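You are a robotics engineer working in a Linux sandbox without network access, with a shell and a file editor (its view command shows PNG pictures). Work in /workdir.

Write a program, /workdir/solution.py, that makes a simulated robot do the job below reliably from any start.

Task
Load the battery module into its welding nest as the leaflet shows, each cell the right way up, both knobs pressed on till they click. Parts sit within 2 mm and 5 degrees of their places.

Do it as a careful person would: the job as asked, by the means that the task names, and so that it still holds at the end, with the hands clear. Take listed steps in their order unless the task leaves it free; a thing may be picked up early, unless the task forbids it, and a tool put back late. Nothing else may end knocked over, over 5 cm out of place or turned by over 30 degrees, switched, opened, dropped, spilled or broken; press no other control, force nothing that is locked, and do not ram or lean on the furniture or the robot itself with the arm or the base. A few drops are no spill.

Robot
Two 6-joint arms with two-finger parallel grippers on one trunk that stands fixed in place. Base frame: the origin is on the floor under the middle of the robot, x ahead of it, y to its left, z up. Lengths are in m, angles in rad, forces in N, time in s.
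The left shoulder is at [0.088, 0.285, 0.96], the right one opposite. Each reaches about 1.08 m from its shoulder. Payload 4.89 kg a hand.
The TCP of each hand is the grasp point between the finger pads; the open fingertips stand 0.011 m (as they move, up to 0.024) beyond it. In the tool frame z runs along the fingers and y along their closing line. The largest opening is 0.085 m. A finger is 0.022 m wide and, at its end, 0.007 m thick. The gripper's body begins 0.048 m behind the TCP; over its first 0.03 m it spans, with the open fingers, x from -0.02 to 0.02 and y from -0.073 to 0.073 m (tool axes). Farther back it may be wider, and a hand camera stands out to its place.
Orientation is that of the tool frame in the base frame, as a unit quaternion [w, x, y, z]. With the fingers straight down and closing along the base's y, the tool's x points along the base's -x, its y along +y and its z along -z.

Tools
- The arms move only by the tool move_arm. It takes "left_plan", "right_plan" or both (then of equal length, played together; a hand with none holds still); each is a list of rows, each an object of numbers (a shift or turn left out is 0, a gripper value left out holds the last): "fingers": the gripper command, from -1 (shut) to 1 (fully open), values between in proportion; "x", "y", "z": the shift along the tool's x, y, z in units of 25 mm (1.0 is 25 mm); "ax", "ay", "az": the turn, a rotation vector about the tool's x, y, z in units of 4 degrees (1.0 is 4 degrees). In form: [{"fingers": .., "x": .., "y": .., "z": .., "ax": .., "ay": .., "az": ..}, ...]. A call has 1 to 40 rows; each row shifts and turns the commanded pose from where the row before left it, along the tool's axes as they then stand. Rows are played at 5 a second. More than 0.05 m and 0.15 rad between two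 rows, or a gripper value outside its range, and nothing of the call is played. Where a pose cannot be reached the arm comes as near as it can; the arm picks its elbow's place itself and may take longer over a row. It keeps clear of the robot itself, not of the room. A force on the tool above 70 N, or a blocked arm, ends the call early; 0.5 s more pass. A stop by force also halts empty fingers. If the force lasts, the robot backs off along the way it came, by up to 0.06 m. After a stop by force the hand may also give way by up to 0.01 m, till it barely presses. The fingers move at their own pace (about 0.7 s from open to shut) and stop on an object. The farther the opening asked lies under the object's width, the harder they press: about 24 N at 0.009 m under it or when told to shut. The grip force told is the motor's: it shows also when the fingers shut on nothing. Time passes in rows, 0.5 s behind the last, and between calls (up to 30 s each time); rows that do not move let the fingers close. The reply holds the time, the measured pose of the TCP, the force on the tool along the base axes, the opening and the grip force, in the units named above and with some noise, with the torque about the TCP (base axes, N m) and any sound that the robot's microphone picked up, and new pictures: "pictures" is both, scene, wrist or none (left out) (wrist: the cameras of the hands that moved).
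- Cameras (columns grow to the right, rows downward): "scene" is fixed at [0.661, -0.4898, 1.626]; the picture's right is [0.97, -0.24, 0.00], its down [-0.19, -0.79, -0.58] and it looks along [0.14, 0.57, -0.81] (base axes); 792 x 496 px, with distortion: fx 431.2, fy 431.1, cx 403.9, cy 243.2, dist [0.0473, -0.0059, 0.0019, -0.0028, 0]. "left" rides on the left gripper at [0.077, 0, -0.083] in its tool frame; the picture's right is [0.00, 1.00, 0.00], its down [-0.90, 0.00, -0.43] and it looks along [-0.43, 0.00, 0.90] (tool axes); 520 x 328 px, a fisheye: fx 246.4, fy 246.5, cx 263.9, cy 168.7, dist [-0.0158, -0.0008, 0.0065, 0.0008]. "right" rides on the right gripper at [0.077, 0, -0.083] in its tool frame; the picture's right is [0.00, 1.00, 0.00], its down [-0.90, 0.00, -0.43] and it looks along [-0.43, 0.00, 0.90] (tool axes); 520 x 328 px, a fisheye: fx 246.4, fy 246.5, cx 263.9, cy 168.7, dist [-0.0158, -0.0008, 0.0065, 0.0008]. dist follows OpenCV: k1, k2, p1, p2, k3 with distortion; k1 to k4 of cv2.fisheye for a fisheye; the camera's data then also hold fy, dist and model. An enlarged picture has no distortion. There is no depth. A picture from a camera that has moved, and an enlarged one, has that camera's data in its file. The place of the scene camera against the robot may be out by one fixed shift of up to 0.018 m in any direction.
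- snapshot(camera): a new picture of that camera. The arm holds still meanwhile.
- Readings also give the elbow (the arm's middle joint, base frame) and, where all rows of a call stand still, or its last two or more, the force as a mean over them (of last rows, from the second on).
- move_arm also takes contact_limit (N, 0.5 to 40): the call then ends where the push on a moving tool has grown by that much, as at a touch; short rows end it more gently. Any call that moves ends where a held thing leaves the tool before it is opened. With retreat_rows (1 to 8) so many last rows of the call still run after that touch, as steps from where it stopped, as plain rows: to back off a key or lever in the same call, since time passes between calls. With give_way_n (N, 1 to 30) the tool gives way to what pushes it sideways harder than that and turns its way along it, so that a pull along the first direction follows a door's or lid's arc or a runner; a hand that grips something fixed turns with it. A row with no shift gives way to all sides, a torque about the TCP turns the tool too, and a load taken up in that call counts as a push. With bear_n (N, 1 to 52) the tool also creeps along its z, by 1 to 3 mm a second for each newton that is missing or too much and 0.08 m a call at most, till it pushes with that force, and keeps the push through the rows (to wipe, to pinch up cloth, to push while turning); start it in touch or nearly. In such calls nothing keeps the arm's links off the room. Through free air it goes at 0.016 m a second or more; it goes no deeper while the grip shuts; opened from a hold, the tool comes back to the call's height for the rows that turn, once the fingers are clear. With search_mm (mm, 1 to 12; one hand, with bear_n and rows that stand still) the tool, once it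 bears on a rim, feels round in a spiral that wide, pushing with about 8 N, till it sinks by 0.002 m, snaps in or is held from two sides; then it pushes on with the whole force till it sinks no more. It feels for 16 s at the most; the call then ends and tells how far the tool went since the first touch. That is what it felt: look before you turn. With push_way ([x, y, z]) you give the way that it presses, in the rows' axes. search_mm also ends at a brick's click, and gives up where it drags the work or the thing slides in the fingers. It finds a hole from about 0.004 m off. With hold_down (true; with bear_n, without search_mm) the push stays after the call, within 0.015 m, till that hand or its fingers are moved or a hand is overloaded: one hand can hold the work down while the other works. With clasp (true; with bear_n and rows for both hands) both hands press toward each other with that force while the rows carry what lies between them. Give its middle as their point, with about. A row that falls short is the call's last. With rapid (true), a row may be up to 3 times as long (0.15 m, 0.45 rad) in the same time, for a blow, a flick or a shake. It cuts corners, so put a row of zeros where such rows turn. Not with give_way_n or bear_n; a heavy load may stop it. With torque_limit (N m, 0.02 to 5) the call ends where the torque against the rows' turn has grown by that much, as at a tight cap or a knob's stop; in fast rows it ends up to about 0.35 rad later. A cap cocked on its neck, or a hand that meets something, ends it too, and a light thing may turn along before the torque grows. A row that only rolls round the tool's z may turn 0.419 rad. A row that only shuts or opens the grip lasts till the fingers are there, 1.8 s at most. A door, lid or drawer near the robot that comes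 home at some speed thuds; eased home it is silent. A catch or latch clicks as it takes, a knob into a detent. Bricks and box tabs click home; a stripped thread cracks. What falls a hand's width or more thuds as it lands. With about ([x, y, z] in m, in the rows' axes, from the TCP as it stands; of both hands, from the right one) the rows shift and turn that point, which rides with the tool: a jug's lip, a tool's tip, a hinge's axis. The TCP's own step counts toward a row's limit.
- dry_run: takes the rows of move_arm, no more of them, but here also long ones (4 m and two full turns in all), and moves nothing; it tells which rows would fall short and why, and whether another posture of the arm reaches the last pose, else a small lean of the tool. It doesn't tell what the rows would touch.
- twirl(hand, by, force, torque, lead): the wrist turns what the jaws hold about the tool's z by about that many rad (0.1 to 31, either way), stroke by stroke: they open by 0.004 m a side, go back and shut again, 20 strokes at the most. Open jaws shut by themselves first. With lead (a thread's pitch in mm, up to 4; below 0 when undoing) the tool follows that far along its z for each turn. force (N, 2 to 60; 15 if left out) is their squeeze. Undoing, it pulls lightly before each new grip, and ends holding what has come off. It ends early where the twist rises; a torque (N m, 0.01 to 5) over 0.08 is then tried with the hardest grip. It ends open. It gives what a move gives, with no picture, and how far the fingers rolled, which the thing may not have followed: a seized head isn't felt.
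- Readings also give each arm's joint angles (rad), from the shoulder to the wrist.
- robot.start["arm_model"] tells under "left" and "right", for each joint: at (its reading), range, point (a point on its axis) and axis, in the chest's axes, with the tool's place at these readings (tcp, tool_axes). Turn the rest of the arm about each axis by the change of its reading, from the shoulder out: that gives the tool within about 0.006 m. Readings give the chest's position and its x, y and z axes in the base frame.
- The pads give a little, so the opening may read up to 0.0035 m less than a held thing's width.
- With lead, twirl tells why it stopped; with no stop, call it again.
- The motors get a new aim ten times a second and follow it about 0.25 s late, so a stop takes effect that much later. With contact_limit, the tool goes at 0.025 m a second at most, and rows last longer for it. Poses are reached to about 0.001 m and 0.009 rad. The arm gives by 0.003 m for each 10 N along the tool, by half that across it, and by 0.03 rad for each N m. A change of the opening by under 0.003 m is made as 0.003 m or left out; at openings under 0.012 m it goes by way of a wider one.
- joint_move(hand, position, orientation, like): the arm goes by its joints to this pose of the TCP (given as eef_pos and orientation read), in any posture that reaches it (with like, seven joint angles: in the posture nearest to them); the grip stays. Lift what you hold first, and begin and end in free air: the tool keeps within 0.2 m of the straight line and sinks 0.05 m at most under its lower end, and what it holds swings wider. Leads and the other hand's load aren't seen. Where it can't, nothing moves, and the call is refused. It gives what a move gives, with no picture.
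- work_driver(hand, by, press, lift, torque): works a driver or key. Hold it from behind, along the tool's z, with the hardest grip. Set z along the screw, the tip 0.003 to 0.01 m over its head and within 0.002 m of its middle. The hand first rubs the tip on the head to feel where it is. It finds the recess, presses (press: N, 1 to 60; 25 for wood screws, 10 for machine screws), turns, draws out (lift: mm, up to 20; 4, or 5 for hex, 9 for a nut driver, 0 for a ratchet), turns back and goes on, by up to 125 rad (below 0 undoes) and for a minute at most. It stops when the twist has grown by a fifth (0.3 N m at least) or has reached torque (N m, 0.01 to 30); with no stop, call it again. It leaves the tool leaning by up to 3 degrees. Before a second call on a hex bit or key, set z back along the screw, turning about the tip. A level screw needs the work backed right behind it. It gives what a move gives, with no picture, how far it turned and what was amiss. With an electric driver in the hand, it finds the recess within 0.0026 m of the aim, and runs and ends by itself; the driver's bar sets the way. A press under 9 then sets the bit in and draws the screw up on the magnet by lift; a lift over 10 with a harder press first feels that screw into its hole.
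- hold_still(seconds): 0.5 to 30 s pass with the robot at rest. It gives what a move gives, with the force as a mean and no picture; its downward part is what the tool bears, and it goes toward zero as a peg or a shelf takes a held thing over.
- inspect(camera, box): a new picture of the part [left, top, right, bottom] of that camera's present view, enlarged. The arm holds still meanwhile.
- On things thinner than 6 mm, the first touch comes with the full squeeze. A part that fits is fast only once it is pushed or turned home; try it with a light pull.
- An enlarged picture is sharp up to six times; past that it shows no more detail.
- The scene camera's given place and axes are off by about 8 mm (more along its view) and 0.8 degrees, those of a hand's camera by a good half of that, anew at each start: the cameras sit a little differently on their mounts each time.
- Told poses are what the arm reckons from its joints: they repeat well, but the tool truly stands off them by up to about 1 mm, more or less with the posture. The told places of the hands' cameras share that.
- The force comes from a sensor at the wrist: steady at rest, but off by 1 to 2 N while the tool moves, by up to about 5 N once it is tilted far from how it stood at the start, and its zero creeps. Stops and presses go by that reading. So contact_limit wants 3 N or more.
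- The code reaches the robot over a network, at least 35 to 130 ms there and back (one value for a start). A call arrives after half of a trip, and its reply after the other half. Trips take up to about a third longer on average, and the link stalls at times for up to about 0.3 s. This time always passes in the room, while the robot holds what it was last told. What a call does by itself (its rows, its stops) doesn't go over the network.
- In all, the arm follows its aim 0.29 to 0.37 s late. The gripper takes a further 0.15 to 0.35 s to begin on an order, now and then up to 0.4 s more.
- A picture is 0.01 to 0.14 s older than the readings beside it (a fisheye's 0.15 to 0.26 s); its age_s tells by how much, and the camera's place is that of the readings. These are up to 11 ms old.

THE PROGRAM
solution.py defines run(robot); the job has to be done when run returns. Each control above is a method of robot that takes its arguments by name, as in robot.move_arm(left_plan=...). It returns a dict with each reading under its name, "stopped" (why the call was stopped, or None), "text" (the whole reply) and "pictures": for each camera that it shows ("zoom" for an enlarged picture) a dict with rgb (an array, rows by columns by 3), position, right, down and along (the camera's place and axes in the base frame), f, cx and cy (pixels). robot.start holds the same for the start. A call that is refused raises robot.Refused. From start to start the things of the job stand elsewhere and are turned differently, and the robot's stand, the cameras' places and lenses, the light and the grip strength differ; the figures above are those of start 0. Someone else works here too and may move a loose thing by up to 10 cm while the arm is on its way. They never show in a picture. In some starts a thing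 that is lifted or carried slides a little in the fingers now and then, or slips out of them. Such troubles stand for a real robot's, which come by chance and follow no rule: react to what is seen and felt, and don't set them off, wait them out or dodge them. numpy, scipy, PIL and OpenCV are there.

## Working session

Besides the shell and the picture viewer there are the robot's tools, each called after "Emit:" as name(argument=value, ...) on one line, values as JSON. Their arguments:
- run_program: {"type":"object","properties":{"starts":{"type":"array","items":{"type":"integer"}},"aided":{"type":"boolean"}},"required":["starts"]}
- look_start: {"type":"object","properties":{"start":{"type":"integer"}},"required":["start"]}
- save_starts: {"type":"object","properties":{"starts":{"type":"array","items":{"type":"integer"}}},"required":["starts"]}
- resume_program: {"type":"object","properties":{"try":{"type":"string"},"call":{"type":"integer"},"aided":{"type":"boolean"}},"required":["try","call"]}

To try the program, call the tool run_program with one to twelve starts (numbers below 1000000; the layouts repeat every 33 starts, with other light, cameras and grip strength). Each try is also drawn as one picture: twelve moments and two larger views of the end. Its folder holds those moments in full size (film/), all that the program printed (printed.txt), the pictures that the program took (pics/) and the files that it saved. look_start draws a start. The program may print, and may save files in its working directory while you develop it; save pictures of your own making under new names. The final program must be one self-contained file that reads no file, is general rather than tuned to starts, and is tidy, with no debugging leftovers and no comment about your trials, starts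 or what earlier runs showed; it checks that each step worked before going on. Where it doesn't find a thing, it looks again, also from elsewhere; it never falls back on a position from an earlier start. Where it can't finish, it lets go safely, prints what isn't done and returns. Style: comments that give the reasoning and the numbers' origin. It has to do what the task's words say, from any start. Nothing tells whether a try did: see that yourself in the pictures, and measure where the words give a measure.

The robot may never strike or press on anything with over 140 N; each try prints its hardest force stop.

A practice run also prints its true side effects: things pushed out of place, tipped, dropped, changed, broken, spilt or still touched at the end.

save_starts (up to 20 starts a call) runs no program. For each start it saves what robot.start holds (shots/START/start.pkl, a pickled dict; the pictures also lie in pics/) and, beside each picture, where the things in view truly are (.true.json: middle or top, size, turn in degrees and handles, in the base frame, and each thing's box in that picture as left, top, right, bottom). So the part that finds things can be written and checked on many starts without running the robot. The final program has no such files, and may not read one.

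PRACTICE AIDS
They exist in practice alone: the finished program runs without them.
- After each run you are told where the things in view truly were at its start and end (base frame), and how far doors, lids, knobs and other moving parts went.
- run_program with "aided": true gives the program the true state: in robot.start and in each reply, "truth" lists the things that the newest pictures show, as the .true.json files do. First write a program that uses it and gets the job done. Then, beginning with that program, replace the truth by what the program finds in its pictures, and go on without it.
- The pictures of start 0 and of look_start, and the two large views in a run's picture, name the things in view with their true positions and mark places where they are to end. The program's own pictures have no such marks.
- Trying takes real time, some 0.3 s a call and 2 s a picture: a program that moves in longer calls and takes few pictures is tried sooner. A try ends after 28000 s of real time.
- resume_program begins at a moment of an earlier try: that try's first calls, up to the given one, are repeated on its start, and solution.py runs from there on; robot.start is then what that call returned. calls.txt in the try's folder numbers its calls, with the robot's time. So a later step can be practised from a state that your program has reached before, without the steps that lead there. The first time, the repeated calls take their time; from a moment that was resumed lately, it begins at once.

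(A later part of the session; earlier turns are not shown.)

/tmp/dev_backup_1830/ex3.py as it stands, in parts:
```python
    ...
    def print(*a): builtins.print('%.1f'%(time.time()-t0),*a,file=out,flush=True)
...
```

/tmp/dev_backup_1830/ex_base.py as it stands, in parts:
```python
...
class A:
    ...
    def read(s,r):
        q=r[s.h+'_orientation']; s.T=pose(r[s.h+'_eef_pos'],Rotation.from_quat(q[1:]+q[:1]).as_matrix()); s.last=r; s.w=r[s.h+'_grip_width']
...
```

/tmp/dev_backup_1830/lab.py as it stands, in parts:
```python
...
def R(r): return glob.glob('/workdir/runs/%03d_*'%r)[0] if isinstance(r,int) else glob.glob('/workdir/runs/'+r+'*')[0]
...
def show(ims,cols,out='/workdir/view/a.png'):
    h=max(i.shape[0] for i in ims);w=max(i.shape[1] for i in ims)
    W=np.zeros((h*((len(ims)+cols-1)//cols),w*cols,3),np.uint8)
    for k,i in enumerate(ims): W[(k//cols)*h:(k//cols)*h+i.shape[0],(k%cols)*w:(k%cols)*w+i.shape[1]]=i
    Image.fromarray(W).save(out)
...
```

Emit:
run_program(starts=[69,72,85,86,90,91,92,93,94,96,97,98])

```text
start 69: the program ran to its end; ended at 905 s after 421 calls; force stops 0; side effects: none; picture: runs/028_start69/film.png
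truly, at the start (base frame, m): insulating plate middle [0.736, -0.325, 0.752], turned -88.0 degrees; lower cell frame middle [0.905, -0.337, 0.779], turned -89.0 degrees; upper cell frame middle [0.826, -0.36, 0.758], turned -90.0 degrees; battery cell middle [0.828, 0.289, 0.775], turned -90.0 degrees; battery cell middle [0.882, 0.289, 0.775], turned -90.0 degrees; battery cell middle [0.828, 0.237, 0.775], turned -90.0 degrees; battery cell middle [0.882, 0.237, 0.775], turned -90.0 degrees; battery cell middle [0.828, 0.185, 0.775], turned -90.0 degrees; battery cell middle [0.917, 0.175, 0.775], turned 51.0 degrees; battery cell middle [0.828, 0.133, 0.775], turned -90.0 degrees; battery cell middle [0.882, 0.133, 0.775], turned -90.0 degrees; battery cell middle [0.828, 0.081, 0.775], turned -90.0 degrees; battery cell middle [0.882, 0.081, 0.775], turned -90.0 degrees; bridge bus bar middle [0.981, 0.188, 0.746], turned -82.0 degrees; bridge bus bar middle [0.923, -0.107, 0.746], turned 179.0 degrees; terminal bus bar middle [0.632, -0.22, 0.746], turned 62.0 degrees
truly, at the end (base frame, m): insulating plate middle [0.835, -0.09, 0.757], turned -90.0 degrees; lower cell frame middle [0.835, -0.09, 0.788], turned -90.0 degrees; upper cell frame middle [0.835, -0.09, 0.825], turned -90.0 degrees; battery cell middle [0.848, -0.064, 0.794], turned -15.0 degrees; battery cell middle [0.848, -0.116, 0.794], turned 0.0 degrees; battery cell middle [0.822, -0.038, 0.794], turned -38.0 degrees; battery cell middle [0.822, -0.064, 0.794], turned -7.0 degrees; battery cell middle [0.822, -0.09, 0.794], turned -113.0 degrees; battery cell middle [0.822, -0.116, 0.794], turned 57.0 degrees; battery cell middle [0.848, -0.09, 0.794], turned -45.0 degrees; battery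 cell middle [0.822, -0.142, 0.794], turned -112.0 degrees; battery cell middle [0.848, -0.038, 0.794], turned -75.0 degrees; battery cell middle [0.848, -0.142, 0.794], turned 165.0 degrees; bridge bus bar middle [0.834, -0.051, 0.835], turned -90.0 degrees; bridge bus bar middle [0.835, -0.102, 0.835], turned 90.0 degrees; terminal bus bar middle [0.835, -0.143, 0.835], turned -90.0 degrees
The module is loaded and both knobs have clicked.

start 72: the program ran to its end; ended at 987 s after 452 calls; force stops 0; side effects: none; picture: runs/028_start72/film.png
truly, at the start (base frame, m): insulating plate middle [0.731, -0.428, 0.752], turned -92.0 degrees; lower cell frame middle [0.933, -0.325, 0.776], turned -98.0 degrees; upper cell frame middle [0.826, -0.41, 0.758], turned -90.0 degrees; battery cell middle [0.828, 0.239, 0.775], turned -90.0 degrees; battery cell middle [1.024, 0.262, 0.775], turned 57.0 degrees; battery cell middle [0.828, 0.187, 0.775], turned -90.0 degrees; battery cell middle [0.882, 0.187, 0.775], turned -90.0 degrees; battery cell middle [0.828, 0.135, 0.775], turned -90.0 degrees; battery cell middle [0.882, 0.135, 0.775], turned -90.0 degrees; battery cell middle [0.828, 0.083, 0.775], turned -90.0 degrees; battery cell middle [0.882, 0.083, 0.775], turned -90.0 degrees; battery cell middle [0.781, -0.016, 0.775], turned -112.0 degrees; battery cell middle [0.882, 0.031, 0.775], turned -90.0 degrees; bridge bus bar middle [0.735, -0.149, 0.746], turned 37.0 degrees; bridge bus bar middle [0.634, -0.088, 0.746], turned -67.0 degrees; terminal bus bar middle [1.017, 0.027, 0.746], turned 70.0 degrees
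truly, at the end (base frame, m): insulating plate middle [0.835, -0.14, 0.757], turned -90.0 degrees; lower cell frame middle [0.835, -0.14, 0.788], turned -90.0 degrees; upper cell frame middle [0.835, -0.14, 0.825], turned -90.0 degrees; battery cell middle [0.848, -0.114, 0.794], turned -30.0 degrees; battery cell middle [0.822, -0.192, 0.794], turned 16.0 degrees; battery cell middle [0.848, -0.166, 0.794], turned -14.0 degrees; battery cell middle [0.822, -0.114, 0.794], turned -79.0 degrees; battery cell middle [0.822, -0.088, 0.794], turned -105.0 degrees; battery cell middle [0.822, -0.166, 0.794], turned -171.0 degrees; battery cell middle [0.848, -0.14, 0.794], turned -75.0 degrees; battery cell middle [0.822, -0.14, 0.794], turned -81.0 degrees; battery cell middle [0.848, -0.088, 0.794], turned 29.0 degrees; bridge bus bar middle [0.835, -0.101, 0.835], turned -90.0 degrees; bridge bus bar middle [0.835, -0.153, 0.835], turned -90.0 degrees; terminal bus bar middle [0.834, -0.192, 0.835], turned -90.0 degrees; welding mask middle [0.835, -0.14, 0.841], turned -90.0 degrees
Trying again: the battery cell slipped out of the fingers
The module is loaded and both knobs have clicked.

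start 85: the program ran to its end; ended at 941 s after 451 calls; force stops 0; side effects: none; picture: runs/028_start85/film.png
truly, at the start (base frame, m): insulating plate middle [0.735, -0.31, 0.752], turned -90.0 degrees; lower cell frame middle [0.628, -0.286, 0.769], turned 81.0 degrees; upper cell frame middle [0.823, -0.344, 0.758], turned -100.0 degrees; battery cell middle [0.828, 0.339, 0.775], turned -90.0 degrees; battery cell middle [0.951, 0.32, 0.775], turned -25.0 degrees; battery cell middle [0.828, 0.287, 0.775], turned -90.0 degrees; battery cell middle [0.924, 0.271, 0.775], turned -34.0 degrees; battery cell middle [0.828, 0.235, 0.775], turned -90.0 degrees; battery cell middle [0.882, 0.235, 0.775], turned -90.0 degrees; battery cell middle [0.828, 0.183, 0.775], turned -90.0 degrees; battery cell middle [0.882, 0.183, 0.775], turned -90.0 degrees; battery cell middle [0.783, 0.116, 0.775], turned -125.0 degrees; battery cell middle [0.882, 0.131, 0.775], turned -90.0 degrees; bridge bus bar middle [0.746, -0.025, 0.746], turned 68.0 degrees; bridge bus bar middle [0.942, -0.196, 0.746], turned -31.0 degrees; terminal bus bar middle [0.934, -0.071, 0.746], turned 127.0 degrees
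truly, at the end (base frame, m): insulating plate middle [0.835, -0.04, 0.757], turned -90.0 degrees; lower cell frame middle [0.835, -0.04, 0.788], turned 90.0 degrees; upper cell frame middle [0.835, -0.04, 0.825], turned -90.0 degrees; battery cell middle [0.848, -0.014, 0.794], turned 120.0 degrees; battery cell middle [0.848, -0.066, 0.794], turned -20.0 degrees; battery cell middle [0.848, -0.04, 0.794], turned -150.0 degrees; battery cell middle [0.822, 0.012, 0.794], turned -22.0 degrees; battery cell middle [0.822, -0.04, 0.794], turned -113.0 degrees; battery cell middle [0.822, -0.014, 0.794], turned -2.0 degrees; battery cell middle [0.822, -0.066, 0.794], turned -91.0 degrees; battery cell middle [0.848, 0.012, 0.794], turned -141.0 degrees; battery cell middle [0.822, -0.092, 0.794], turned -115.0 degrees; bridge bus bar middle [0.835, -0.001, 0.835], turned 90.0 degrees; bridge bus bar middle [0.835, -0.053, 0.835], turned -90.0 degrees; terminal bus bar middle [0.835, -0.093, 0.835], turned -90.0 degrees; welding mask middle [0.835, -0.04, 0.841], turned 90.0 degrees
Trying again: the battery cell slipped out of the fingers
The module is loaded and both knobs have clicked.

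start 86: the program ran to its end; ended at 866 s after 398 calls; force stops 0; side effects: none; picture: runs/028_start86/film.png
truly, at the start (base frame, m): insulating plate middle [0.703, -0.397, 0.748], turned -97.0 degrees; lower cell frame middle [0.937, -0.444, 0.777], turned 74.0 degrees; upper cell frame middle [0.826, -0.51, 0.758], turned -90.0 degrees; battery cell middle [0.798, 0.216, 0.775], turned 169.0 degrees; battery cell middle [0.874, 0.189, 0.775], turned 13.0 degrees; battery cell middle [0.828, 0.087, 0.775], turned -90.0 degrees; battery cell middle [0.918, 0.074, 0.775], turned 154.0 degrees; battery cell middle [0.828, 0.035, 0.775], turned -90.0 degrees; battery cell middle [0.882, 0.035, 0.775], turned -90.0 degrees; battery cell middle [0.828, -0.017, 0.775], turned -90.0 degrees; battery cell middle [0.882, -0.017, 0.775], turned -90.0 degrees; battery cell middle [0.802, -0.113, 0.775], turned 2.0 degrees; battery cell middle [0.893, -0.112, 0.775], turned 65.0 degrees; bridge bus bar middle [0.649, -0.165, 0.746], turned 173.0 degrees; bridge bus bar middle [0.676, -0.022, 0.746], turned -61.0 degrees; terminal bus bar middle [0.926, -0.202, 0.746], turned 25.0 degrees
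truly, at the end (base frame, m): insulating plate middle [0.835, -0.24, 0.757], turned -90.0 degrees; lower cell frame middle [0.835, -0.24, 0.788], turned 90.0 degrees; upper cell frame middle [0.835, -0.24, 0.825], turned -90.0 degrees; battery cell middle [0.848, -0.214, 0.794], turned 56.0 degrees; battery cell middle [0.848, -0.266, 0.794], turned -149.0 degrees; battery cell middle [0.822, -0.214, 0.794], turned -82.0 degrees; battery cell middle [0.822, -0.292, 0.794], turned 62.0 degrees; battery cell middle [0.822, -0.188, 0.794], turned -114.0 degrees; battery cell middle [0.822, -0.266, 0.794], turned 0.0 degrees; battery cell middle [0.848, -0.24, 0.794], turned -90.0 degrees; battery cell middle [0.822, -0.24, 0.794], turned -99.0 degrees; battery cell middle [0.848, -0.188, 0.794], turned 2.0 degrees; battery cell middle [0.848, -0.292, 0.794], turned 5.0 degrees; bridge bus bar middle [0.835, -0.201, 0.835], turned 90.0 degrees; bridge bus bar middle [0.835, -0.253, 0.835], turned -90.0 degrees; terminal bus bar middle [0.835, -0.293, 0.835], turned -90.0 degrees
The module is loaded and both knobs have clicked.

start 90: the program ran to its end; ended at 971 s after 448 calls; force stops 0; side effects: none; picture: runs/028_start90/film.png
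truly, at the start (base frame, m): insulating plate middle [0.735, -0.31, 0.752], turned -90.0 degrees; lower cell frame middle [0.903, -0.269, 0.779], turned -98.0 degrees; upper cell frame middle [0.639, -0.336, 0.748], turned 96.0 degrees; battery cell middle [0.828, 0.339, 0.775], turned -90.0 degrees; battery cell middle [1.008, 0.207, 0.775], turned 5.0 degrees; battery cell middle [0.828, 0.287, 0.775], turned -90.0 degrees; battery cell middle [0.882, 0.287, 0.775], turned -90.0 degrees; battery cell middle [0.828, 0.235, 0.775], turned -90.0 degrees; battery cell middle [0.882, 0.235, 0.775], turned -90.0 degrees; battery cell middle [0.828, 0.183, 0.775], turned -90.0 degrees; battery cell middle [0.882, 0.183, 0.775], turned -90.0 degrees; battery cell middle [0.806, 0.081, 0.775], turned -81.0 degrees; battery cell middle [0.882, 0.131, 0.775], turned -90.0 degrees; bridge bus bar middle [0.651, -0.029, 0.746], turned -84.0 degrees; bridge bus bar middle [0.93, -0.027, 0.746], turned -15.0 degrees; terminal bus bar middle [0.952, -0.177, 0.746], turned -170.0 degrees
truly, at the end (base frame, m): insulating plate middle [0.835, -0.04, 0.757], turned -90.0 degrees; lower cell frame middle [0.835, -0.04, 0.788], turned -90.0 degrees; upper cell frame middle [0.835, -0.04, 0.825], turned -90.0 degrees; battery cell middle [0.848, 0.012, 0.794], turned -135.0 degrees; battery cell middle [0.822, -0.066, 0.794], turned -107.0 degrees; battery cell middle [0.848, -0.066, 0.794], turned -13.0 degrees; battery cell middle [0.848, -0.014, 0.794], turned -59.0 degrees; battery cell middle [0.822, 0.012, 0.794], turned 174.0 degrees; battery cell middle [0.848, -0.092, 0.794], turned -60.0 degrees; battery cell middle [0.822, -0.092, 0.794], turned 102.0 degrees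; battery cell middle [0.822, -0.014, 0.794], turned -2.0 degrees; battery cell middle [0.822, -0.04, 0.794], turned -115.0 degrees; bridge bus bar middle [0.835, -0.053, 0.835], turned -90.0 degrees; bridge bus bar middle [0.835, -0.002, 0.835], turned -90.0 degrees; terminal bus bar middle [0.835, -0.092, 0.835], turned -90.0 degrees; welding mask middle [0.835, -0.04, 0.841], turned -90.0 degrees
Trying again: the battery cell slipped out of the fingers
The module is loaded and both knobs have clicked.

start 91: the program ran to its end; ended at 1002 s after 453 calls; force stops 0; side effects: none; picture: runs/028_start91/film.png
truly, at the start (base frame, m): insulating plate middle [0.691, -0.345, 0.752], turned -93.0 degrees; lower cell frame middle [1.057, -0.32, 0.769], turned 106.0 degrees; upper cell frame middle [0.873, -0.263, 0.758], turned -84.0 degrees; battery cell middle [0.828, 0.339, 0.775], turned -90.0 degrees; battery cell middle [0.739, 0.345, 0.775], turned -29.0 degrees; battery cell middle [0.828, 0.287, 0.775], turned -90.0 degrees; battery cell middle [0.882, 0.287, 0.775], turned -90.0 degrees; battery cell middle [0.828, 0.235, 0.775], turned -90.0 degrees; battery cell middle [0.882, 0.235, 0.775], turned -90.0 degrees; battery cell middle [0.828, 0.183, 0.775], turned -90.0 degrees; battery cell middle [0.916, 0.17, 0.775], turned -56.0 degrees; battery cell middle [0.794, 0.131, 0.775], turned -152.0 degrees; battery cell middle [0.882, 0.131, 0.775], turned -90.0 degrees; bridge bus bar middle [0.93, -0.009, 0.746], turned 151.0 degrees; bridge bus bar middle [0.692, 0.057, 0.746], turned 9.0 degrees; terminal bus bar middle [0.668, -0.052, 0.746], turned -35.0 degrees
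truly, at the end (base frame, m): insulating plate middle [0.835, -0.04, 0.757], turned 90.0 degrees; lower cell frame middle [0.835, -0.04, 0.788], turned -90.0 degrees; upper cell frame middle [0.835, -0.04, 0.825], turned -90.0 degrees; battery cell middle [0.848, -0.014, 0.794], turned -53.0 degrees; battery cell middle [0.848, 0.012, 0.794], turned -75.0 degrees; battery cell middle [0.848, -0.066, 0.794], turned -15.0 degrees; battery cell middle [0.822, -0.014, 0.794], turned -9.0 degrees; battery cell middle [0.822, 0.012, 0.794], turned -45.0 degrees; battery cell middle [0.822, -0.04, 0.794], turned -141.0 degrees; battery cell middle [0.848, -0.092, 0.794], turned -79.0 degrees; battery cell middle [0.822, -0.066, 0.794], turned -52.0 degrees; battery cell middle [0.848, -0.04, 0.794], turned -142.0 degrees; battery cell middle [0.822, -0.092, 0.794], turned -114.0 degrees; bridge bus bar middle [0.835, -0.053, 0.835], turned -90.0 degrees; bridge bus bar middle [0.835, 0.0, 0.835], turned -90.0 degrees; terminal bus bar middle [0.835, -0.093, 0.835], turned -90.0 degrees
Trying again: the insulating plate slipped out of the fingers
The module is loaded and both knobs have clicked.

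start 92: the program ran to its end; ended at 988 s after 469 calls; force stops 0; side effects: none; picture: runs/028_start92/film.png
truly, at the start (base frame, m): insulating plate middle [0.735, -0.31, 0.752], turned -90.0 degrees; lower cell frame middle [1.106, -0.327, 0.769], turned -143.0 degrees; upper cell frame middle [0.891, -0.292, 0.758], turned -86.0 degrees; battery cell middle [0.828, 0.339, 0.775], turned -90.0 degrees; battery cell middle [0.992, 0.263, 0.775], turned -156.0 degrees; battery cell middle [0.828, 0.287, 0.775], turned -90.0 degrees; battery cell middle [0.882, 0.287, 0.775], turned -90.0 degrees; battery cell middle [0.828, 0.235, 0.775], turned -90.0 degrees; battery cell middle [0.882, 0.235, 0.775], turned -90.0 degrees; battery cell middle [0.828, 0.183, 0.775], turned -90.0 degrees; battery cell middle [0.882, 0.183, 0.775], turned -90.0 degrees; battery cell middle [0.775, 0.076, 0.775], turned -80.0 degrees; battery cell middle [0.882, 0.131, 0.775], turned -90.0 degrees; bridge bus bar middle [0.731, 0.015, 0.746], turned -104.0 degrees; bridge bus bar middle [0.645, -0.33, 0.746], turned -175.0 degrees; terminal bus bar middle [0.933, 0.081, 0.746], turned 3.0 degrees
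truly, at the end (base frame, m): insulating plate middle [0.835, -0.04, 0.757], turned 90.0 degrees; lower cell frame middle [0.835, -0.04, 0.788], turned 90.0 degrees; upper cell frame middle [0.835, -0.04, 0.825], turned -90.0 degrees; battery cell middle [0.848, 0.012, 0.794], turned -134.0 degrees; battery cell middle [0.822, -0.066, 0.794], turned 66.0 degrees; battery cell middle [0.848, -0.066, 0.794], turned -15.0 degrees; battery cell middle [0.848, -0.014, 0.794], turned -61.0 degrees; battery cell middle [0.822, 0.012, 0.794], turned -26.0 degrees; battery cell middle [0.822, -0.014, 0.794], turned -1.0 degrees; battery cell middle [0.848, -0.092, 0.794], turned -59.0 degrees; battery cell middle [0.822, -0.04, 0.794], turned -118.0 degrees; battery cell middle [0.848, -0.04, 0.794], turned -80.0 degrees; battery cell middle [0.822, -0.092, 0.794], turned -119.0 degrees; bridge bus bar middle [0.836, -0.001, 0.835], turned -90.0 degrees; bridge bus bar middle [0.836, -0.053, 0.835], turned 90.0 degrees; terminal bus bar middle [0.835, -0.092, 0.835], turned -90.0 degrees
Trying again: the fingers missed the bridge bus bar
The module is loaded and both knobs have clicked.

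start 93: the program ran to its end; ended at 2168 s after 1004 calls; force stops 0; side effects: none; picture: runs/028_start93/film.png
truly, at the start (base frame, m): insulating plate middle [0.71, -0.329, 0.752], turned -87.0 degrees; lower cell frame middle [1.029, -0.329, 0.774], turned 59.0 degrees; upper cell frame middle [0.85, -0.301, 0.758], turned 90.0 degrees; battery cell middle [0.828, 0.339, 0.775], turned -90.0 degrees; battery cell middle [0.914, 0.367, 0.775], turned -64.0 degrees; battery cell middle [0.828, 0.287, 0.775], turned -90.0 degrees; battery cell middle [0.882, 0.287, 0.775], turned -90.0 degrees; battery cell middle [0.828, 0.235, 0.775], turned -90.0 degrees; battery cell middle [0.882, 0.235, 0.775], turned -90.0 degrees; battery cell middle [0.828, 0.183, 0.775], turned -90.0 degrees; battery cell middle [0.882, 0.183, 0.775], turned -90.0 degrees; battery cell middle [0.831, 0.086, 0.775], turned 109.0 degrees; battery cell middle [0.882, 0.131, 0.775], turned -90.0 degrees; bridge bus bar middle [0.639, -0.088, 0.746], turned -132.0 degrees; bridge bus bar middle [0.654, 0.019, 0.746], turned 57.0 degrees; terminal bus bar middle [0.93, -0.038, 0.746], turned -180.0 degrees
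truly, at the end (base frame, m): insulating plate middle [0.835, -0.04, 0.757], turned 90.0 degrees; lower cell frame middle [0.835, -0.04, 0.788], turned -90.0 degrees; upper cell frame middle [0.835, -0.04, 0.825], turned -90.0 degrees; battery cell middle [0.848, 0.012, 0.794], turned -137.0 degrees; battery cell middle [0.848, -0.014, 0.794], turned -39.0 degrees; battery cell middle [0.848, -0.066, 0.794], turned -12.0 degrees; battery cell middle [0.822, -0.014, 0.794], turned -9.0 degrees; battery cell middle [0.822, 0.012, 0.794], turned -45.0 degrees; battery cell middle [0.822, -0.04, 0.794], turned -114.0 degrees; battery cell middle [0.848, -0.092, 0.794], turned -60.0 degrees; battery cell middle [0.822, -0.066, 0.794], turned -87.0 degrees; battery cell middle [0.848, -0.04, 0.794], turned -146.0 degrees; battery cell middle [0.822, -0.092, 0.794], turned -114.0 degrees; bridge bus bar middle [0.835, -0.001, 0.835], turned -90.0 degrees; bridge bus bar middle [0.835, -0.053, 0.835], turned 90.0 degrees; terminal bus bar middle [0.836, -0.093, 0.835], turned -90.0 degrees
Trying again: the battery cell slipped out of the fingers
Trying again: the upper cell frame slipped out of the fingers
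Trying again: the terminal bus bar slipped out of the fingers
Trying again: the bridge bus bar slipped out of the fingers
Trying again: the welding mask slipped out of the fingers
Trying again: no welding mask was found
Trying again: no welding mask was found
Trying again: no welding mask was found
Trying again: no welding mask was found
Trying again: no welding mask was found
Trying again: no welding mask was found
Trying again: no welding mask was found
Stopped: too many tries. Not done: welding mask, left knob, right knob.

start 94: the program ran to its end; ended at 118 s after 82 calls; force stops 0; side effects: none; picture: runs/028_start94/film.png
truly, at the start (base frame, m): insulating plate middle [0.745, -0.26, 0.752], turned -88.0 degrees; lower cell frame middle [1.05, -0.325, 0.769], turned -146.0 degrees; upper cell frame middle [0.826, -0.26, 0.758], turned -90.0 degrees; battery cell middle [0.795, 0.412, 0.775], turned -38.0 degrees; battery cell middle [0.956, 0.282, 0.775], turned -154.0 degrees; battery cell middle [0.828, 0.337, 0.775], turned -90.0 degrees; battery cell middle [0.882, 0.337, 0.775], turned -90.0 degrees; battery cell middle [0.828, 0.285, 0.775], turned -90.0 degrees; battery cell middle [0.882, 0.285, 0.775], turned -90.0 degrees; battery cell middle [0.828, 0.233, 0.775], turned -90.0 degrees; battery cell middle [0.882, 0.233, 0.775], turned -90.0 degrees; battery cell middle [0.785, 0.182, 0.775], turned 57.0 degrees; battery cell middle [0.882, 0.181, 0.775], turned -90.0 degrees; bridge bus bar middle [0.661, -0.07, 0.746], turned -42.0 degrees; bridge bus bar middle [0.917, -0.014, 0.746], turned 31.0 degrees; terminal bus bar middle [0.719, 0.067, 0.746], turned -32.0 degrees
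truly, at the end (base frame, m): insulating plate middle [0.745, -0.26, 0.752], turned -88.0 degrees; lower cell frame middle [1.05, -0.325, 0.769], turned -146.0 degrees; upper cell frame middle [0.826, -0.26, 0.758], turned -90.0 degrees; battery cell middle [0.795, 0.412, 0.775], turned -38.0 degrees; battery cell middle [0.956, 0.282, 0.775], turned -154.0 degrees; battery cell middle [0.828, 0.337, 0.775], turned -90.0 degrees; battery cell middle [0.882, 0.337, 0.775], turned -90.0 degrees; battery cell middle [0.828, 0.285, 0.775], turned -90.0 degrees; battery cell middle [0.882, 0.285, 0.775], turned -90.0 degrees; battery cell middle [0.828, 0.233, 0.775], turned -90.0 degrees; battery cell middle [0.882, 0.233, 0.775], turned -90.0 degrees; battery cell middle [0.785, 0.182, 0.775], turned 57.0 degrees; battery cell middle [0.882, 0.181, 0.775], turned -90.0 degrees; bridge bus bar middle [0.661, -0.07, 0.746], turned -42.0 degrees; bridge bus bar middle [0.917, -0.014, 0.746], turned 31.0 degrees; terminal bus bar middle [0.719, 0.067, 0.746], turned -32.0 degrees
Trying again: the left camera doesn't show the fingers clearly
Trying again: the left camera doesn't show the fingers clearly
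Trying again: the left camera doesn't show the fingers clearly
Trying again: the left camera doesn't show the fingers clearly
Trying again: the left camera doesn't show the fingers clearly
Trying again: the left camera doesn't show the fingers clearly
Trying again: the left camera doesn't show the fingers clearly
Trying again: the left camera doesn't show the fingers clearly
Stopped: too many tries. Not done: the whole job.

start 96: the program ran to its end; ended at 951 s after 427 calls; force stops 0; side effects: none; picture: runs/028_start96/film.png
truly, at the start (base frame, m): insulating plate middle [0.742, -0.294, 0.752], turned -90.0 degrees; lower cell frame middle [0.949, -0.14, 0.769], turned 98.0 degrees; upper cell frame middle [0.859, -0.429, 0.754], turned 110.0 degrees; battery cell middle [0.794, 0.34, 0.775], turned 170.0 degrees; battery cell middle [0.784, 0.435, 0.775], turned 12.0 degrees; battery cell middle [0.828, 0.287, 0.775], turned -90.0 degrees; battery cell middle [0.882, 0.287, 0.775], turned -90.0 degrees; battery cell middle [0.828, 0.235, 0.775], turned -90.0 degrees; battery cell middle [0.882, 0.235, 0.775], turned -90.0 degrees; battery cell middle [0.828, 0.183, 0.775], turned -90.0 degrees; battery cell middle [0.882, 0.183, 0.775], turned -90.0 degrees; battery cell middle [0.783, 0.126, 0.775], turned -48.0 degrees; battery cell middle [0.858, 0.081, 0.775], turned 89.0 degrees; bridge bus bar middle [0.877, -0.189, 0.746], turned -8.0 degrees; bridge bus bar middle [0.632, -0.327, 0.746], turned 1.0 degrees; terminal bus bar middle [0.706, 0.042, 0.746], turned 10.0 degrees
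truly, at the end (base frame, m): insulating plate middle [0.835, -0.04, 0.757], turned 90.0 degrees; lower cell frame middle [0.835, -0.04, 0.788], turned 90.0 degrees; upper cell frame middle [0.835, -0.04, 0.825], turned -90.0 degrees; battery cell middle [0.848, -0.014, 0.794], turned 39.0 degrees; battery cell middle [0.848, 0.012, 0.794], turned -48.0 degrees; battery cell middle [0.848, -0.066, 0.794], turned -15.0 degrees; battery cell middle [0.822, -0.014, 0.794], turned -8.0 degrees; battery cell middle [0.822, 0.012, 0.794], turned -45.0 degrees; battery cell middle [0.822, -0.04, 0.794], turned -113.0 degrees; battery cell middle [0.848, -0.092, 0.794], turned -60.0 degrees; battery cell middle [0.822, -0.066, 0.794], turned -89.0 degrees; battery cell middle [0.822, -0.092, 0.794], turned 74.0 degrees; bridge bus bar middle [0.835, -0.053, 0.835], turned -90.0 degrees; bridge bus bar middle [0.835, -0.001, 0.835], turned 90.0 degrees; terminal bus bar middle [0.835, -0.093, 0.835], turned -90.0 degrees; welding mask middle [0.835, -0.04, 0.841], turned -90.0 degrees
The module is loaded and both knobs have clicked.

start 97: the program ran to its end; ended at 863 s after 417 calls; force stops 0; side effects: none; picture: runs/028_start97/film.png
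truly, at the start (base frame, m): insulating plate middle [0.735, -0.31, 0.752], turned -90.0 degrees; lower cell frame middle [1.045, -0.347, 0.769], turned -26.0 degrees; upper cell frame middle [0.87, -0.285, 0.758], turned -81.0 degrees; battery cell middle [0.651, 0.304, 0.775], turned 27.0 degrees; battery cell middle [0.972, 0.403, 0.775], turned 82.0 degrees; battery cell middle [0.718, 0.296, 0.775], turned 86.0 degrees; battery cell middle [0.882, 0.287, 0.775], turned -90.0 degrees; battery cell middle [0.828, 0.235, 0.775], turned -90.0 degrees; battery cell middle [0.882, 0.235, 0.775], turned -90.0 degrees; battery cell middle [0.828, 0.183, 0.775], turned -90.0 degrees; battery cell middle [0.882, 0.183, 0.775], turned -90.0 degrees; battery cell middle [0.698, 0.143, 0.775], turned -137.0 degrees; battery cell middle [0.882, 0.131, 0.775], turned -90.0 degrees; bridge bus bar middle [0.964, 0.107, 0.746], turned -81.0 degrees; bridge bus bar middle [0.768, 0.114, 0.746], turned 44.0 degrees; terminal bus bar middle [0.914, -0.104, 0.746], turned -28.0 degrees
truly, at the end (base frame, m): insulating plate middle [0.835, -0.04, 0.757], turned 90.0 degrees; lower cell frame middle [0.835, -0.04, 0.788], turned 90.0 degrees; upper cell frame middle [0.835, -0.04, 0.825], turned -90.0 degrees; battery cell middle [0.848, -0.014, 0.794], turned -146.0 degrees; battery cell middle [0.848, -0.066, 0.794], turned 113.0 degrees; battery cell middle [0.848, -0.092, 0.794], turned 88.0 degrees; battery cell middle [0.822, -0.014, 0.794], turned 1.0 degrees; battery cell middle [0.822, 0.012, 0.794], turned -23.0 degrees; battery cell middle [0.822, -0.04, 0.794], turned -142.0 degrees; battery cell middle [0.848, -0.04, 0.794], turned -45.0 degrees; battery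 cell middle [0.822, -0.066, 0.794], turned -92.0 degrees; battery cell middle [0.848, 0.012, 0.794], turned -167.0 degrees; battery cell middle [0.822, -0.092, 0.794], turned -114.0 degrees; bridge bus bar middle [0.835, -0.053, 0.835], turned -90.0 degrees; bridge bus bar middle [0.835, -0.001, 0.835], turned 90.0 degrees; terminal bus bar middle [0.835, -0.093, 0.835], turned -91.0 degrees
The module is loaded and both knobs have clicked.

start 98: the program ran to its end; ended at 983 s after 438 calls; force stops 0; side effects: none; picture: runs/028_start98/film.png
truly, at the start (base frame, m): insulating plate middle [0.735, -0.26, 0.752], turned -90.0 degrees; lower cell frame middle [0.986, -0.325, 0.777], turned -12.0 degrees; upper cell frame middle [0.826, -0.26, 0.758], turned -90.0 degrees; battery cell middle [0.828, 0.389, 0.775], turned -90.0 degrees; battery cell middle [0.882, 0.389, 0.775], turned -90.0 degrees; battery cell middle [0.828, 0.337, 0.775], turned -90.0 degrees; battery cell middle [0.882, 0.337, 0.775], turned -90.0 degrees; battery cell middle [0.828, 0.285, 0.775], turned -90.0 degrees; battery cell middle [0.882, 0.285, 0.775], turned -90.0 degrees; battery cell middle [0.828, 0.233, 0.775], turned -90.0 degrees; battery cell middle [0.882, 0.233, 0.775], turned -90.0 degrees; battery cell middle [0.835, 0.145, 0.775], turned 28.0 degrees; battery cell middle [0.949, 0.175, 0.775], turned -57.0 degrees; bridge bus bar middle [0.947, 0.08, 0.746], turned 23.0 degrees; bridge bus bar middle [0.753, -0.033, 0.746], turned 21.0 degrees; terminal bus bar middle [0.732, 0.052, 0.746], turned 157.0 degrees
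truly, at the end (base frame, m): insulating plate middle [0.835, 0.01, 0.757], turned 90.0 degrees; lower cell frame middle [0.835, 0.01, 0.788], turned 90.0 degrees; upper cell frame middle [0.835, 0.01, 0.825], turned -90.0 degrees; battery cell middle [0.848, 0.062, 0.794], turned -136.0 degrees; battery cell middle [0.848, 0.036, 0.794], turned -91.0 degrees; battery cell middle [0.848, 0.01, 0.794], turned -150.0 degrees; battery cell middle [0.848, -0.016, 0.794], turned -75.0 degrees; battery cell middle [0.848, -0.042, 0.794], turned -150.0 degrees; battery cell middle [0.822, 0.036, 0.794], turned -16.0 degrees; battery cell middle [0.822, 0.01, 0.794], turned -115.0 degrees; battery cell middle [0.822, 0.062, 0.794], turned 174.0 degrees; battery cell middle [0.822, -0.016, 0.794], turned 144.0 degrees; battery cell middle [0.822, -0.042, 0.794], turned -90.0 degrees; bridge bus bar middle [0.836, -0.003, 0.835], turned 90.0 degrees; bridge bus bar middle [0.835, 0.049, 0.835], turned 90.0 degrees; terminal bus bar middle [0.835, -0.042, 0.835], turned -90.0 degrees
Trying again: the battery cell slipped out of the fingers
The module is loaded and both knobs have clicked.
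```

```bash
cd /workdir; grep "pads" runs/028_start94/log.txt | cut -c1-200 | head -6; grep -h "fit pads" runs/02[0-8]*/log.txt | sed 's/.*score \([0-9.]*\).*/\1/' | sort -n | uniq -c | head -20; ls runs/028_start94/fits | head -5; grep -n "MISHAP" runs/028_start93/log.txt | cut -c1-150; grep -B14 "mask slipped" runs/028_start93/log.txt | cut -c1-200; cat > /tmp/q.py <<'EOF'
exec(open('/workdir/dev/lab.py').read())
r='028_start94'
ims=[np.array(Image.open(f).convert('RGB')) for f in sorted(glob.glob(R(r)+'/fits/*pads*'))[:2]]
print([i.shape for i in ims]); show(ims,1)
EOF
python3 /tmp/q.py
```

```text
   5 c5 t6 fit pads pads score 1.00 merit 1.00 n 256 moved [-0.3 7.7 -4.5 | 0.10 -0.34 0.36] err [0.2 0.2 0.2 | 0.48 0.32 0.66] (7.7 -4.5 -0.3) yaw 43.8 tilt 90.3 pics [3, 5]
  10 c10 t14 fit pads pads score 0.52 merit 0.52 n 256 moved [-11.7 10.2 -5.4 | -0.22 0.51 -0.15] err [0.6 0.3 0.3 | 1.01 0.51 0.83] (10.2 -5.4 -11.7) yaw -106.2 tilt 89.5 pics [8, 10]
  15 c15 t21 fit pads pads score 1.00 merit 1.00 n 256 moved [-0.0 0.0 -0.0 | -0.02 -0.01 0.10] err [0.3 0.2 0.2 | 0.49 0.33 0.68] (0.0 -0.0 -0.0) yaw 5.2 tilt 90.0 pics [13, 15]
  20 c20 t28 fit pads pads score 0.45 merit 0.45 n 256 moved [6.9 -1.6 -6.9 | 0.49 -0.19 -0.41] err [0.6 0.4 0.3 | 0.99 0.61 1.12] (-1.6 -6.9 6.9) yaw 155.3 tilt 90.2 pics [18, 20]
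  26 c25 t35 fit pads pads score 1.00 merit 1.00 n 256 moved [-0.2 7.7 -4.5 | 0.12 -0.33 0.29] err [0.2 0.2 0.2 | 0.48 0.32 0.66] (7.7 -4.5 -0.2) yaw 48.3 tilt 90.3 pics [23, 25]
  32 c30 t42 fit pads pads score 0.48 merit 0.48 n 256 moved [6.8 -1.1 -7.1 | 1.03 -0.50 -0.45] err [0.7 0.4 0.4 | 1.02 0.69 1.20] (-1.1 -7.1 6.8) yaw 132.0 tilt 90.5 pics [28, 30]
      2 0.45
      1 0.46
      1 0.47
      1 0.48
      1 0.52
      1 0.53
      1 0.54
      1 0.90
      1 0.92
      6 0.93
     11 0.94
      2 0.95
      1 0.96
      3 0.97
     12 0.98
     10 0.99
     55 1.00
0003_pads.jpg
0005_pads.jpg
0008_pads.jpg
0010_pads.jpg
0013_pads.jpg
196: 338 c136 t310 MISHAP the battery cell slipped out of the fingers
471: 749 c335 t798 MISHAP the upper cell frame slipped out of the fingers
530: 841 c380 t894 MISHAP the terminal bus bar slipped out of the fingers
573: 904 c417 t967 MISHAP the bridge bus bar slipped out of the fingers
638: 995 c471 t1069 MISHAP the welding mask slipped out of the fingers
691:1147 c546 t1215 MISHAP no welding mask was found
745:1303 c622 t1373 MISHAP no welding mask was found
799:1441 c698 t1530 MISHAP no welding mask was found
853:1576 c774 t1683 MISHAP no welding mask was found
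907:1720 c850 t1846 MISHAP no welding mask was found
961:1851 c926 t2001 MISHAP no welding mask was found
1015:1979 c1002 t2152 MISHAP no welding mask was found
 978 c461 t1044    l 4r  (830.0 -53.3 908.1) err [-0.0 0.0 -0.1 | 0.00 0.00 0.00] F [0.1, 0.6, -0.2] M [-0.07, 0.0, -0.05] w 14.3 0.1  
 979 c462 t1044 fit seated bridge bus bar score 1.00 merit 0.91 n 73 moved [0.2 0.1 0.1 | -0.18 -0.06 -0.33] err [0.1 0.5 0.6 | 0.63 0.66 0.39] (834.8 -53.4 829.1) yaw -90.3 tilt 0.2 pics [462]
 979 c462 t1044 === checkpoint welding mask
 981 c463 t1049    l 19r  (520.3 449.0 1083.0) err [-0.3 -1.0 -3.0 | -0.46 0.00 0.23] F [0.5, 0.1, 0.2] M [0.01, 0.06, -0.02] w 14.3 0.0  
 984 c464 t1054    r 16r  (834.3 -51.0 907.4) err [-1.1 1.6 -0.4 | -0.25 -0.14 -0.16] F [-0.5, 0.4, -0.1] M [-0.06, -0.07, -0.03] w 85.3 0.1  
 985 c465 t1054 fit stack stack score 0.66 merit 0.37 n 311 moved [-0.0 0.1 -0.0 | 0.00 0.00 -0.03] err [0.2 0.1 0.3 | 0.05 0.05 0.11] (836.0 -39.6 754.7) yaw -89.8 tilt 0.0 pics [465]
 985 c465 t1054 fetch welding mask (691.1 232.5 740.0) yaw -108.1 tilt 0.0 right G(12 0 29) pitch -10 heading -108 open 68 gap 0.0 cost 0.24+0.48
 986 c466 t1056    r 9r  (687.4 221.2 857.2) err [-0.5 0.0 -0.3 | -0.04 -0.10 0.12] F [-0.5, 0.4, 0.4] M [-0.05, -0.08, -0.01] w 68.1 0.2  
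 987 c467 t1056 fit sight welding mask score 0.83 merit 0.83 n 234 moved [-0.2 1.2 -0.0 | 0.01 -0.03 0.24] err [0.3 0.1 0.4 | 0.29 0.24 0.12] (692.3 232.4 740.0) yaw -107.9 tilt 0.0 pics [467]
 989 c468 t1062    r 23r {'contact_limit': 4} (688.9 220.5 769.0) err [-0.1 -0.4 -0.2 | 0.10 -0.16 -0.24] F [-1.0, 0.2, 0.5] M [-0.03, -0.15, -0.03] w 68.1 0.2  
 991 c469 t1064    r 1r  (688.9 220.2 769.1) err [0.3 -0.1 -0.1 | 0.08 -0.10 0.09] F [-0.7, -0.5, 1.6] M [-0.15, 0.08, 0.0] w 55.9 34.2  
 993 c470 t1067    r 9r  (688.7 220.7 856.5) err [-0.1 -0.2 0.3 | 0.05 0.51 -0.16] F [-0.8, 0.2, -2.6] M [-0.05, -0.09, -0.04] w 55.9 33.8  
 993 c470 t1067 put welding mask right G(13 0 29) pitch -10 heading -90 open 68 gap 0.0 cost 0.00+0.17
 995 c471 t1069    r 14r  (789.3 60.9 918.5) err [-113.6 46.3 8.9 | 1.04 0.59 7.10] F [-0.4, 0.8, -0.1] M [-0.1, -0.05, -0.04] w 3.9 2.1 heard: thud / stopped in row 8 (right hand): the held thing lef
 995 c471 t1069 MISHAP the welding mask slipped out of the fingers
[(520, 520, 3), (520, 520, 3)]
```

View /workdir/view/a.png

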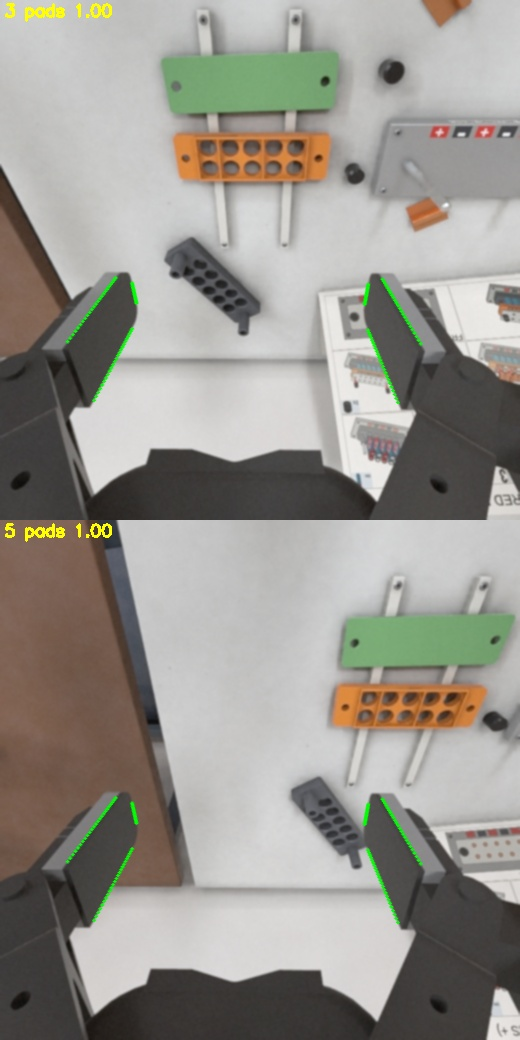

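View /workdir/runs/028_start93/film/11_2168s.png

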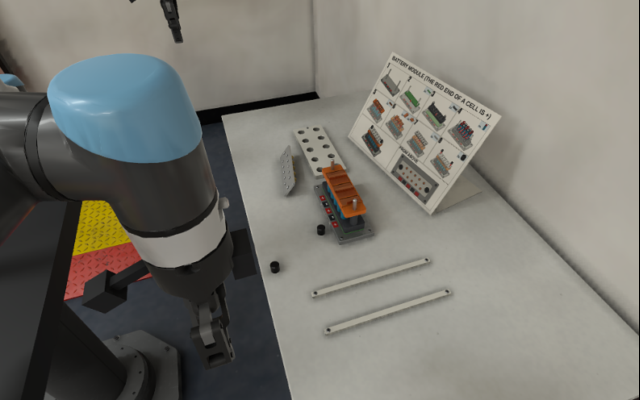

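```bash
cd /workdir; cat > /tmp/q.py <<'EOF'
exec(open('/workdir/dev/lab.py').read())
r='028_start94'
ims=[np.array(Image.open(R(r)+'/fits/%04d_pads.jpg'%n).convert('RGB')) for n in (8,10,18,20)]
show(ims,2)
EOF
python3 /tmp/q.py; grep -h "^ *[0-9]* c[0-9]* t[0-9]* mount" runs/02[0278]*/log.txt | sed 's/.*mount \w* \[\([^|]*\)|.*/\1/' | python3 -c "
import sys,numpy as np
a=np.loadtxt(sys.stdin); print(len(a),a.mean(0).round(1),a.std(0).round(1),a.min(0),a.max(0))"
```

```text
86 [-0.2  0.7 -0.6] [2.6 2.7 5.6] [ -7.8  -5.6 -11.5] [ 6.2  6.2 15.1]
```

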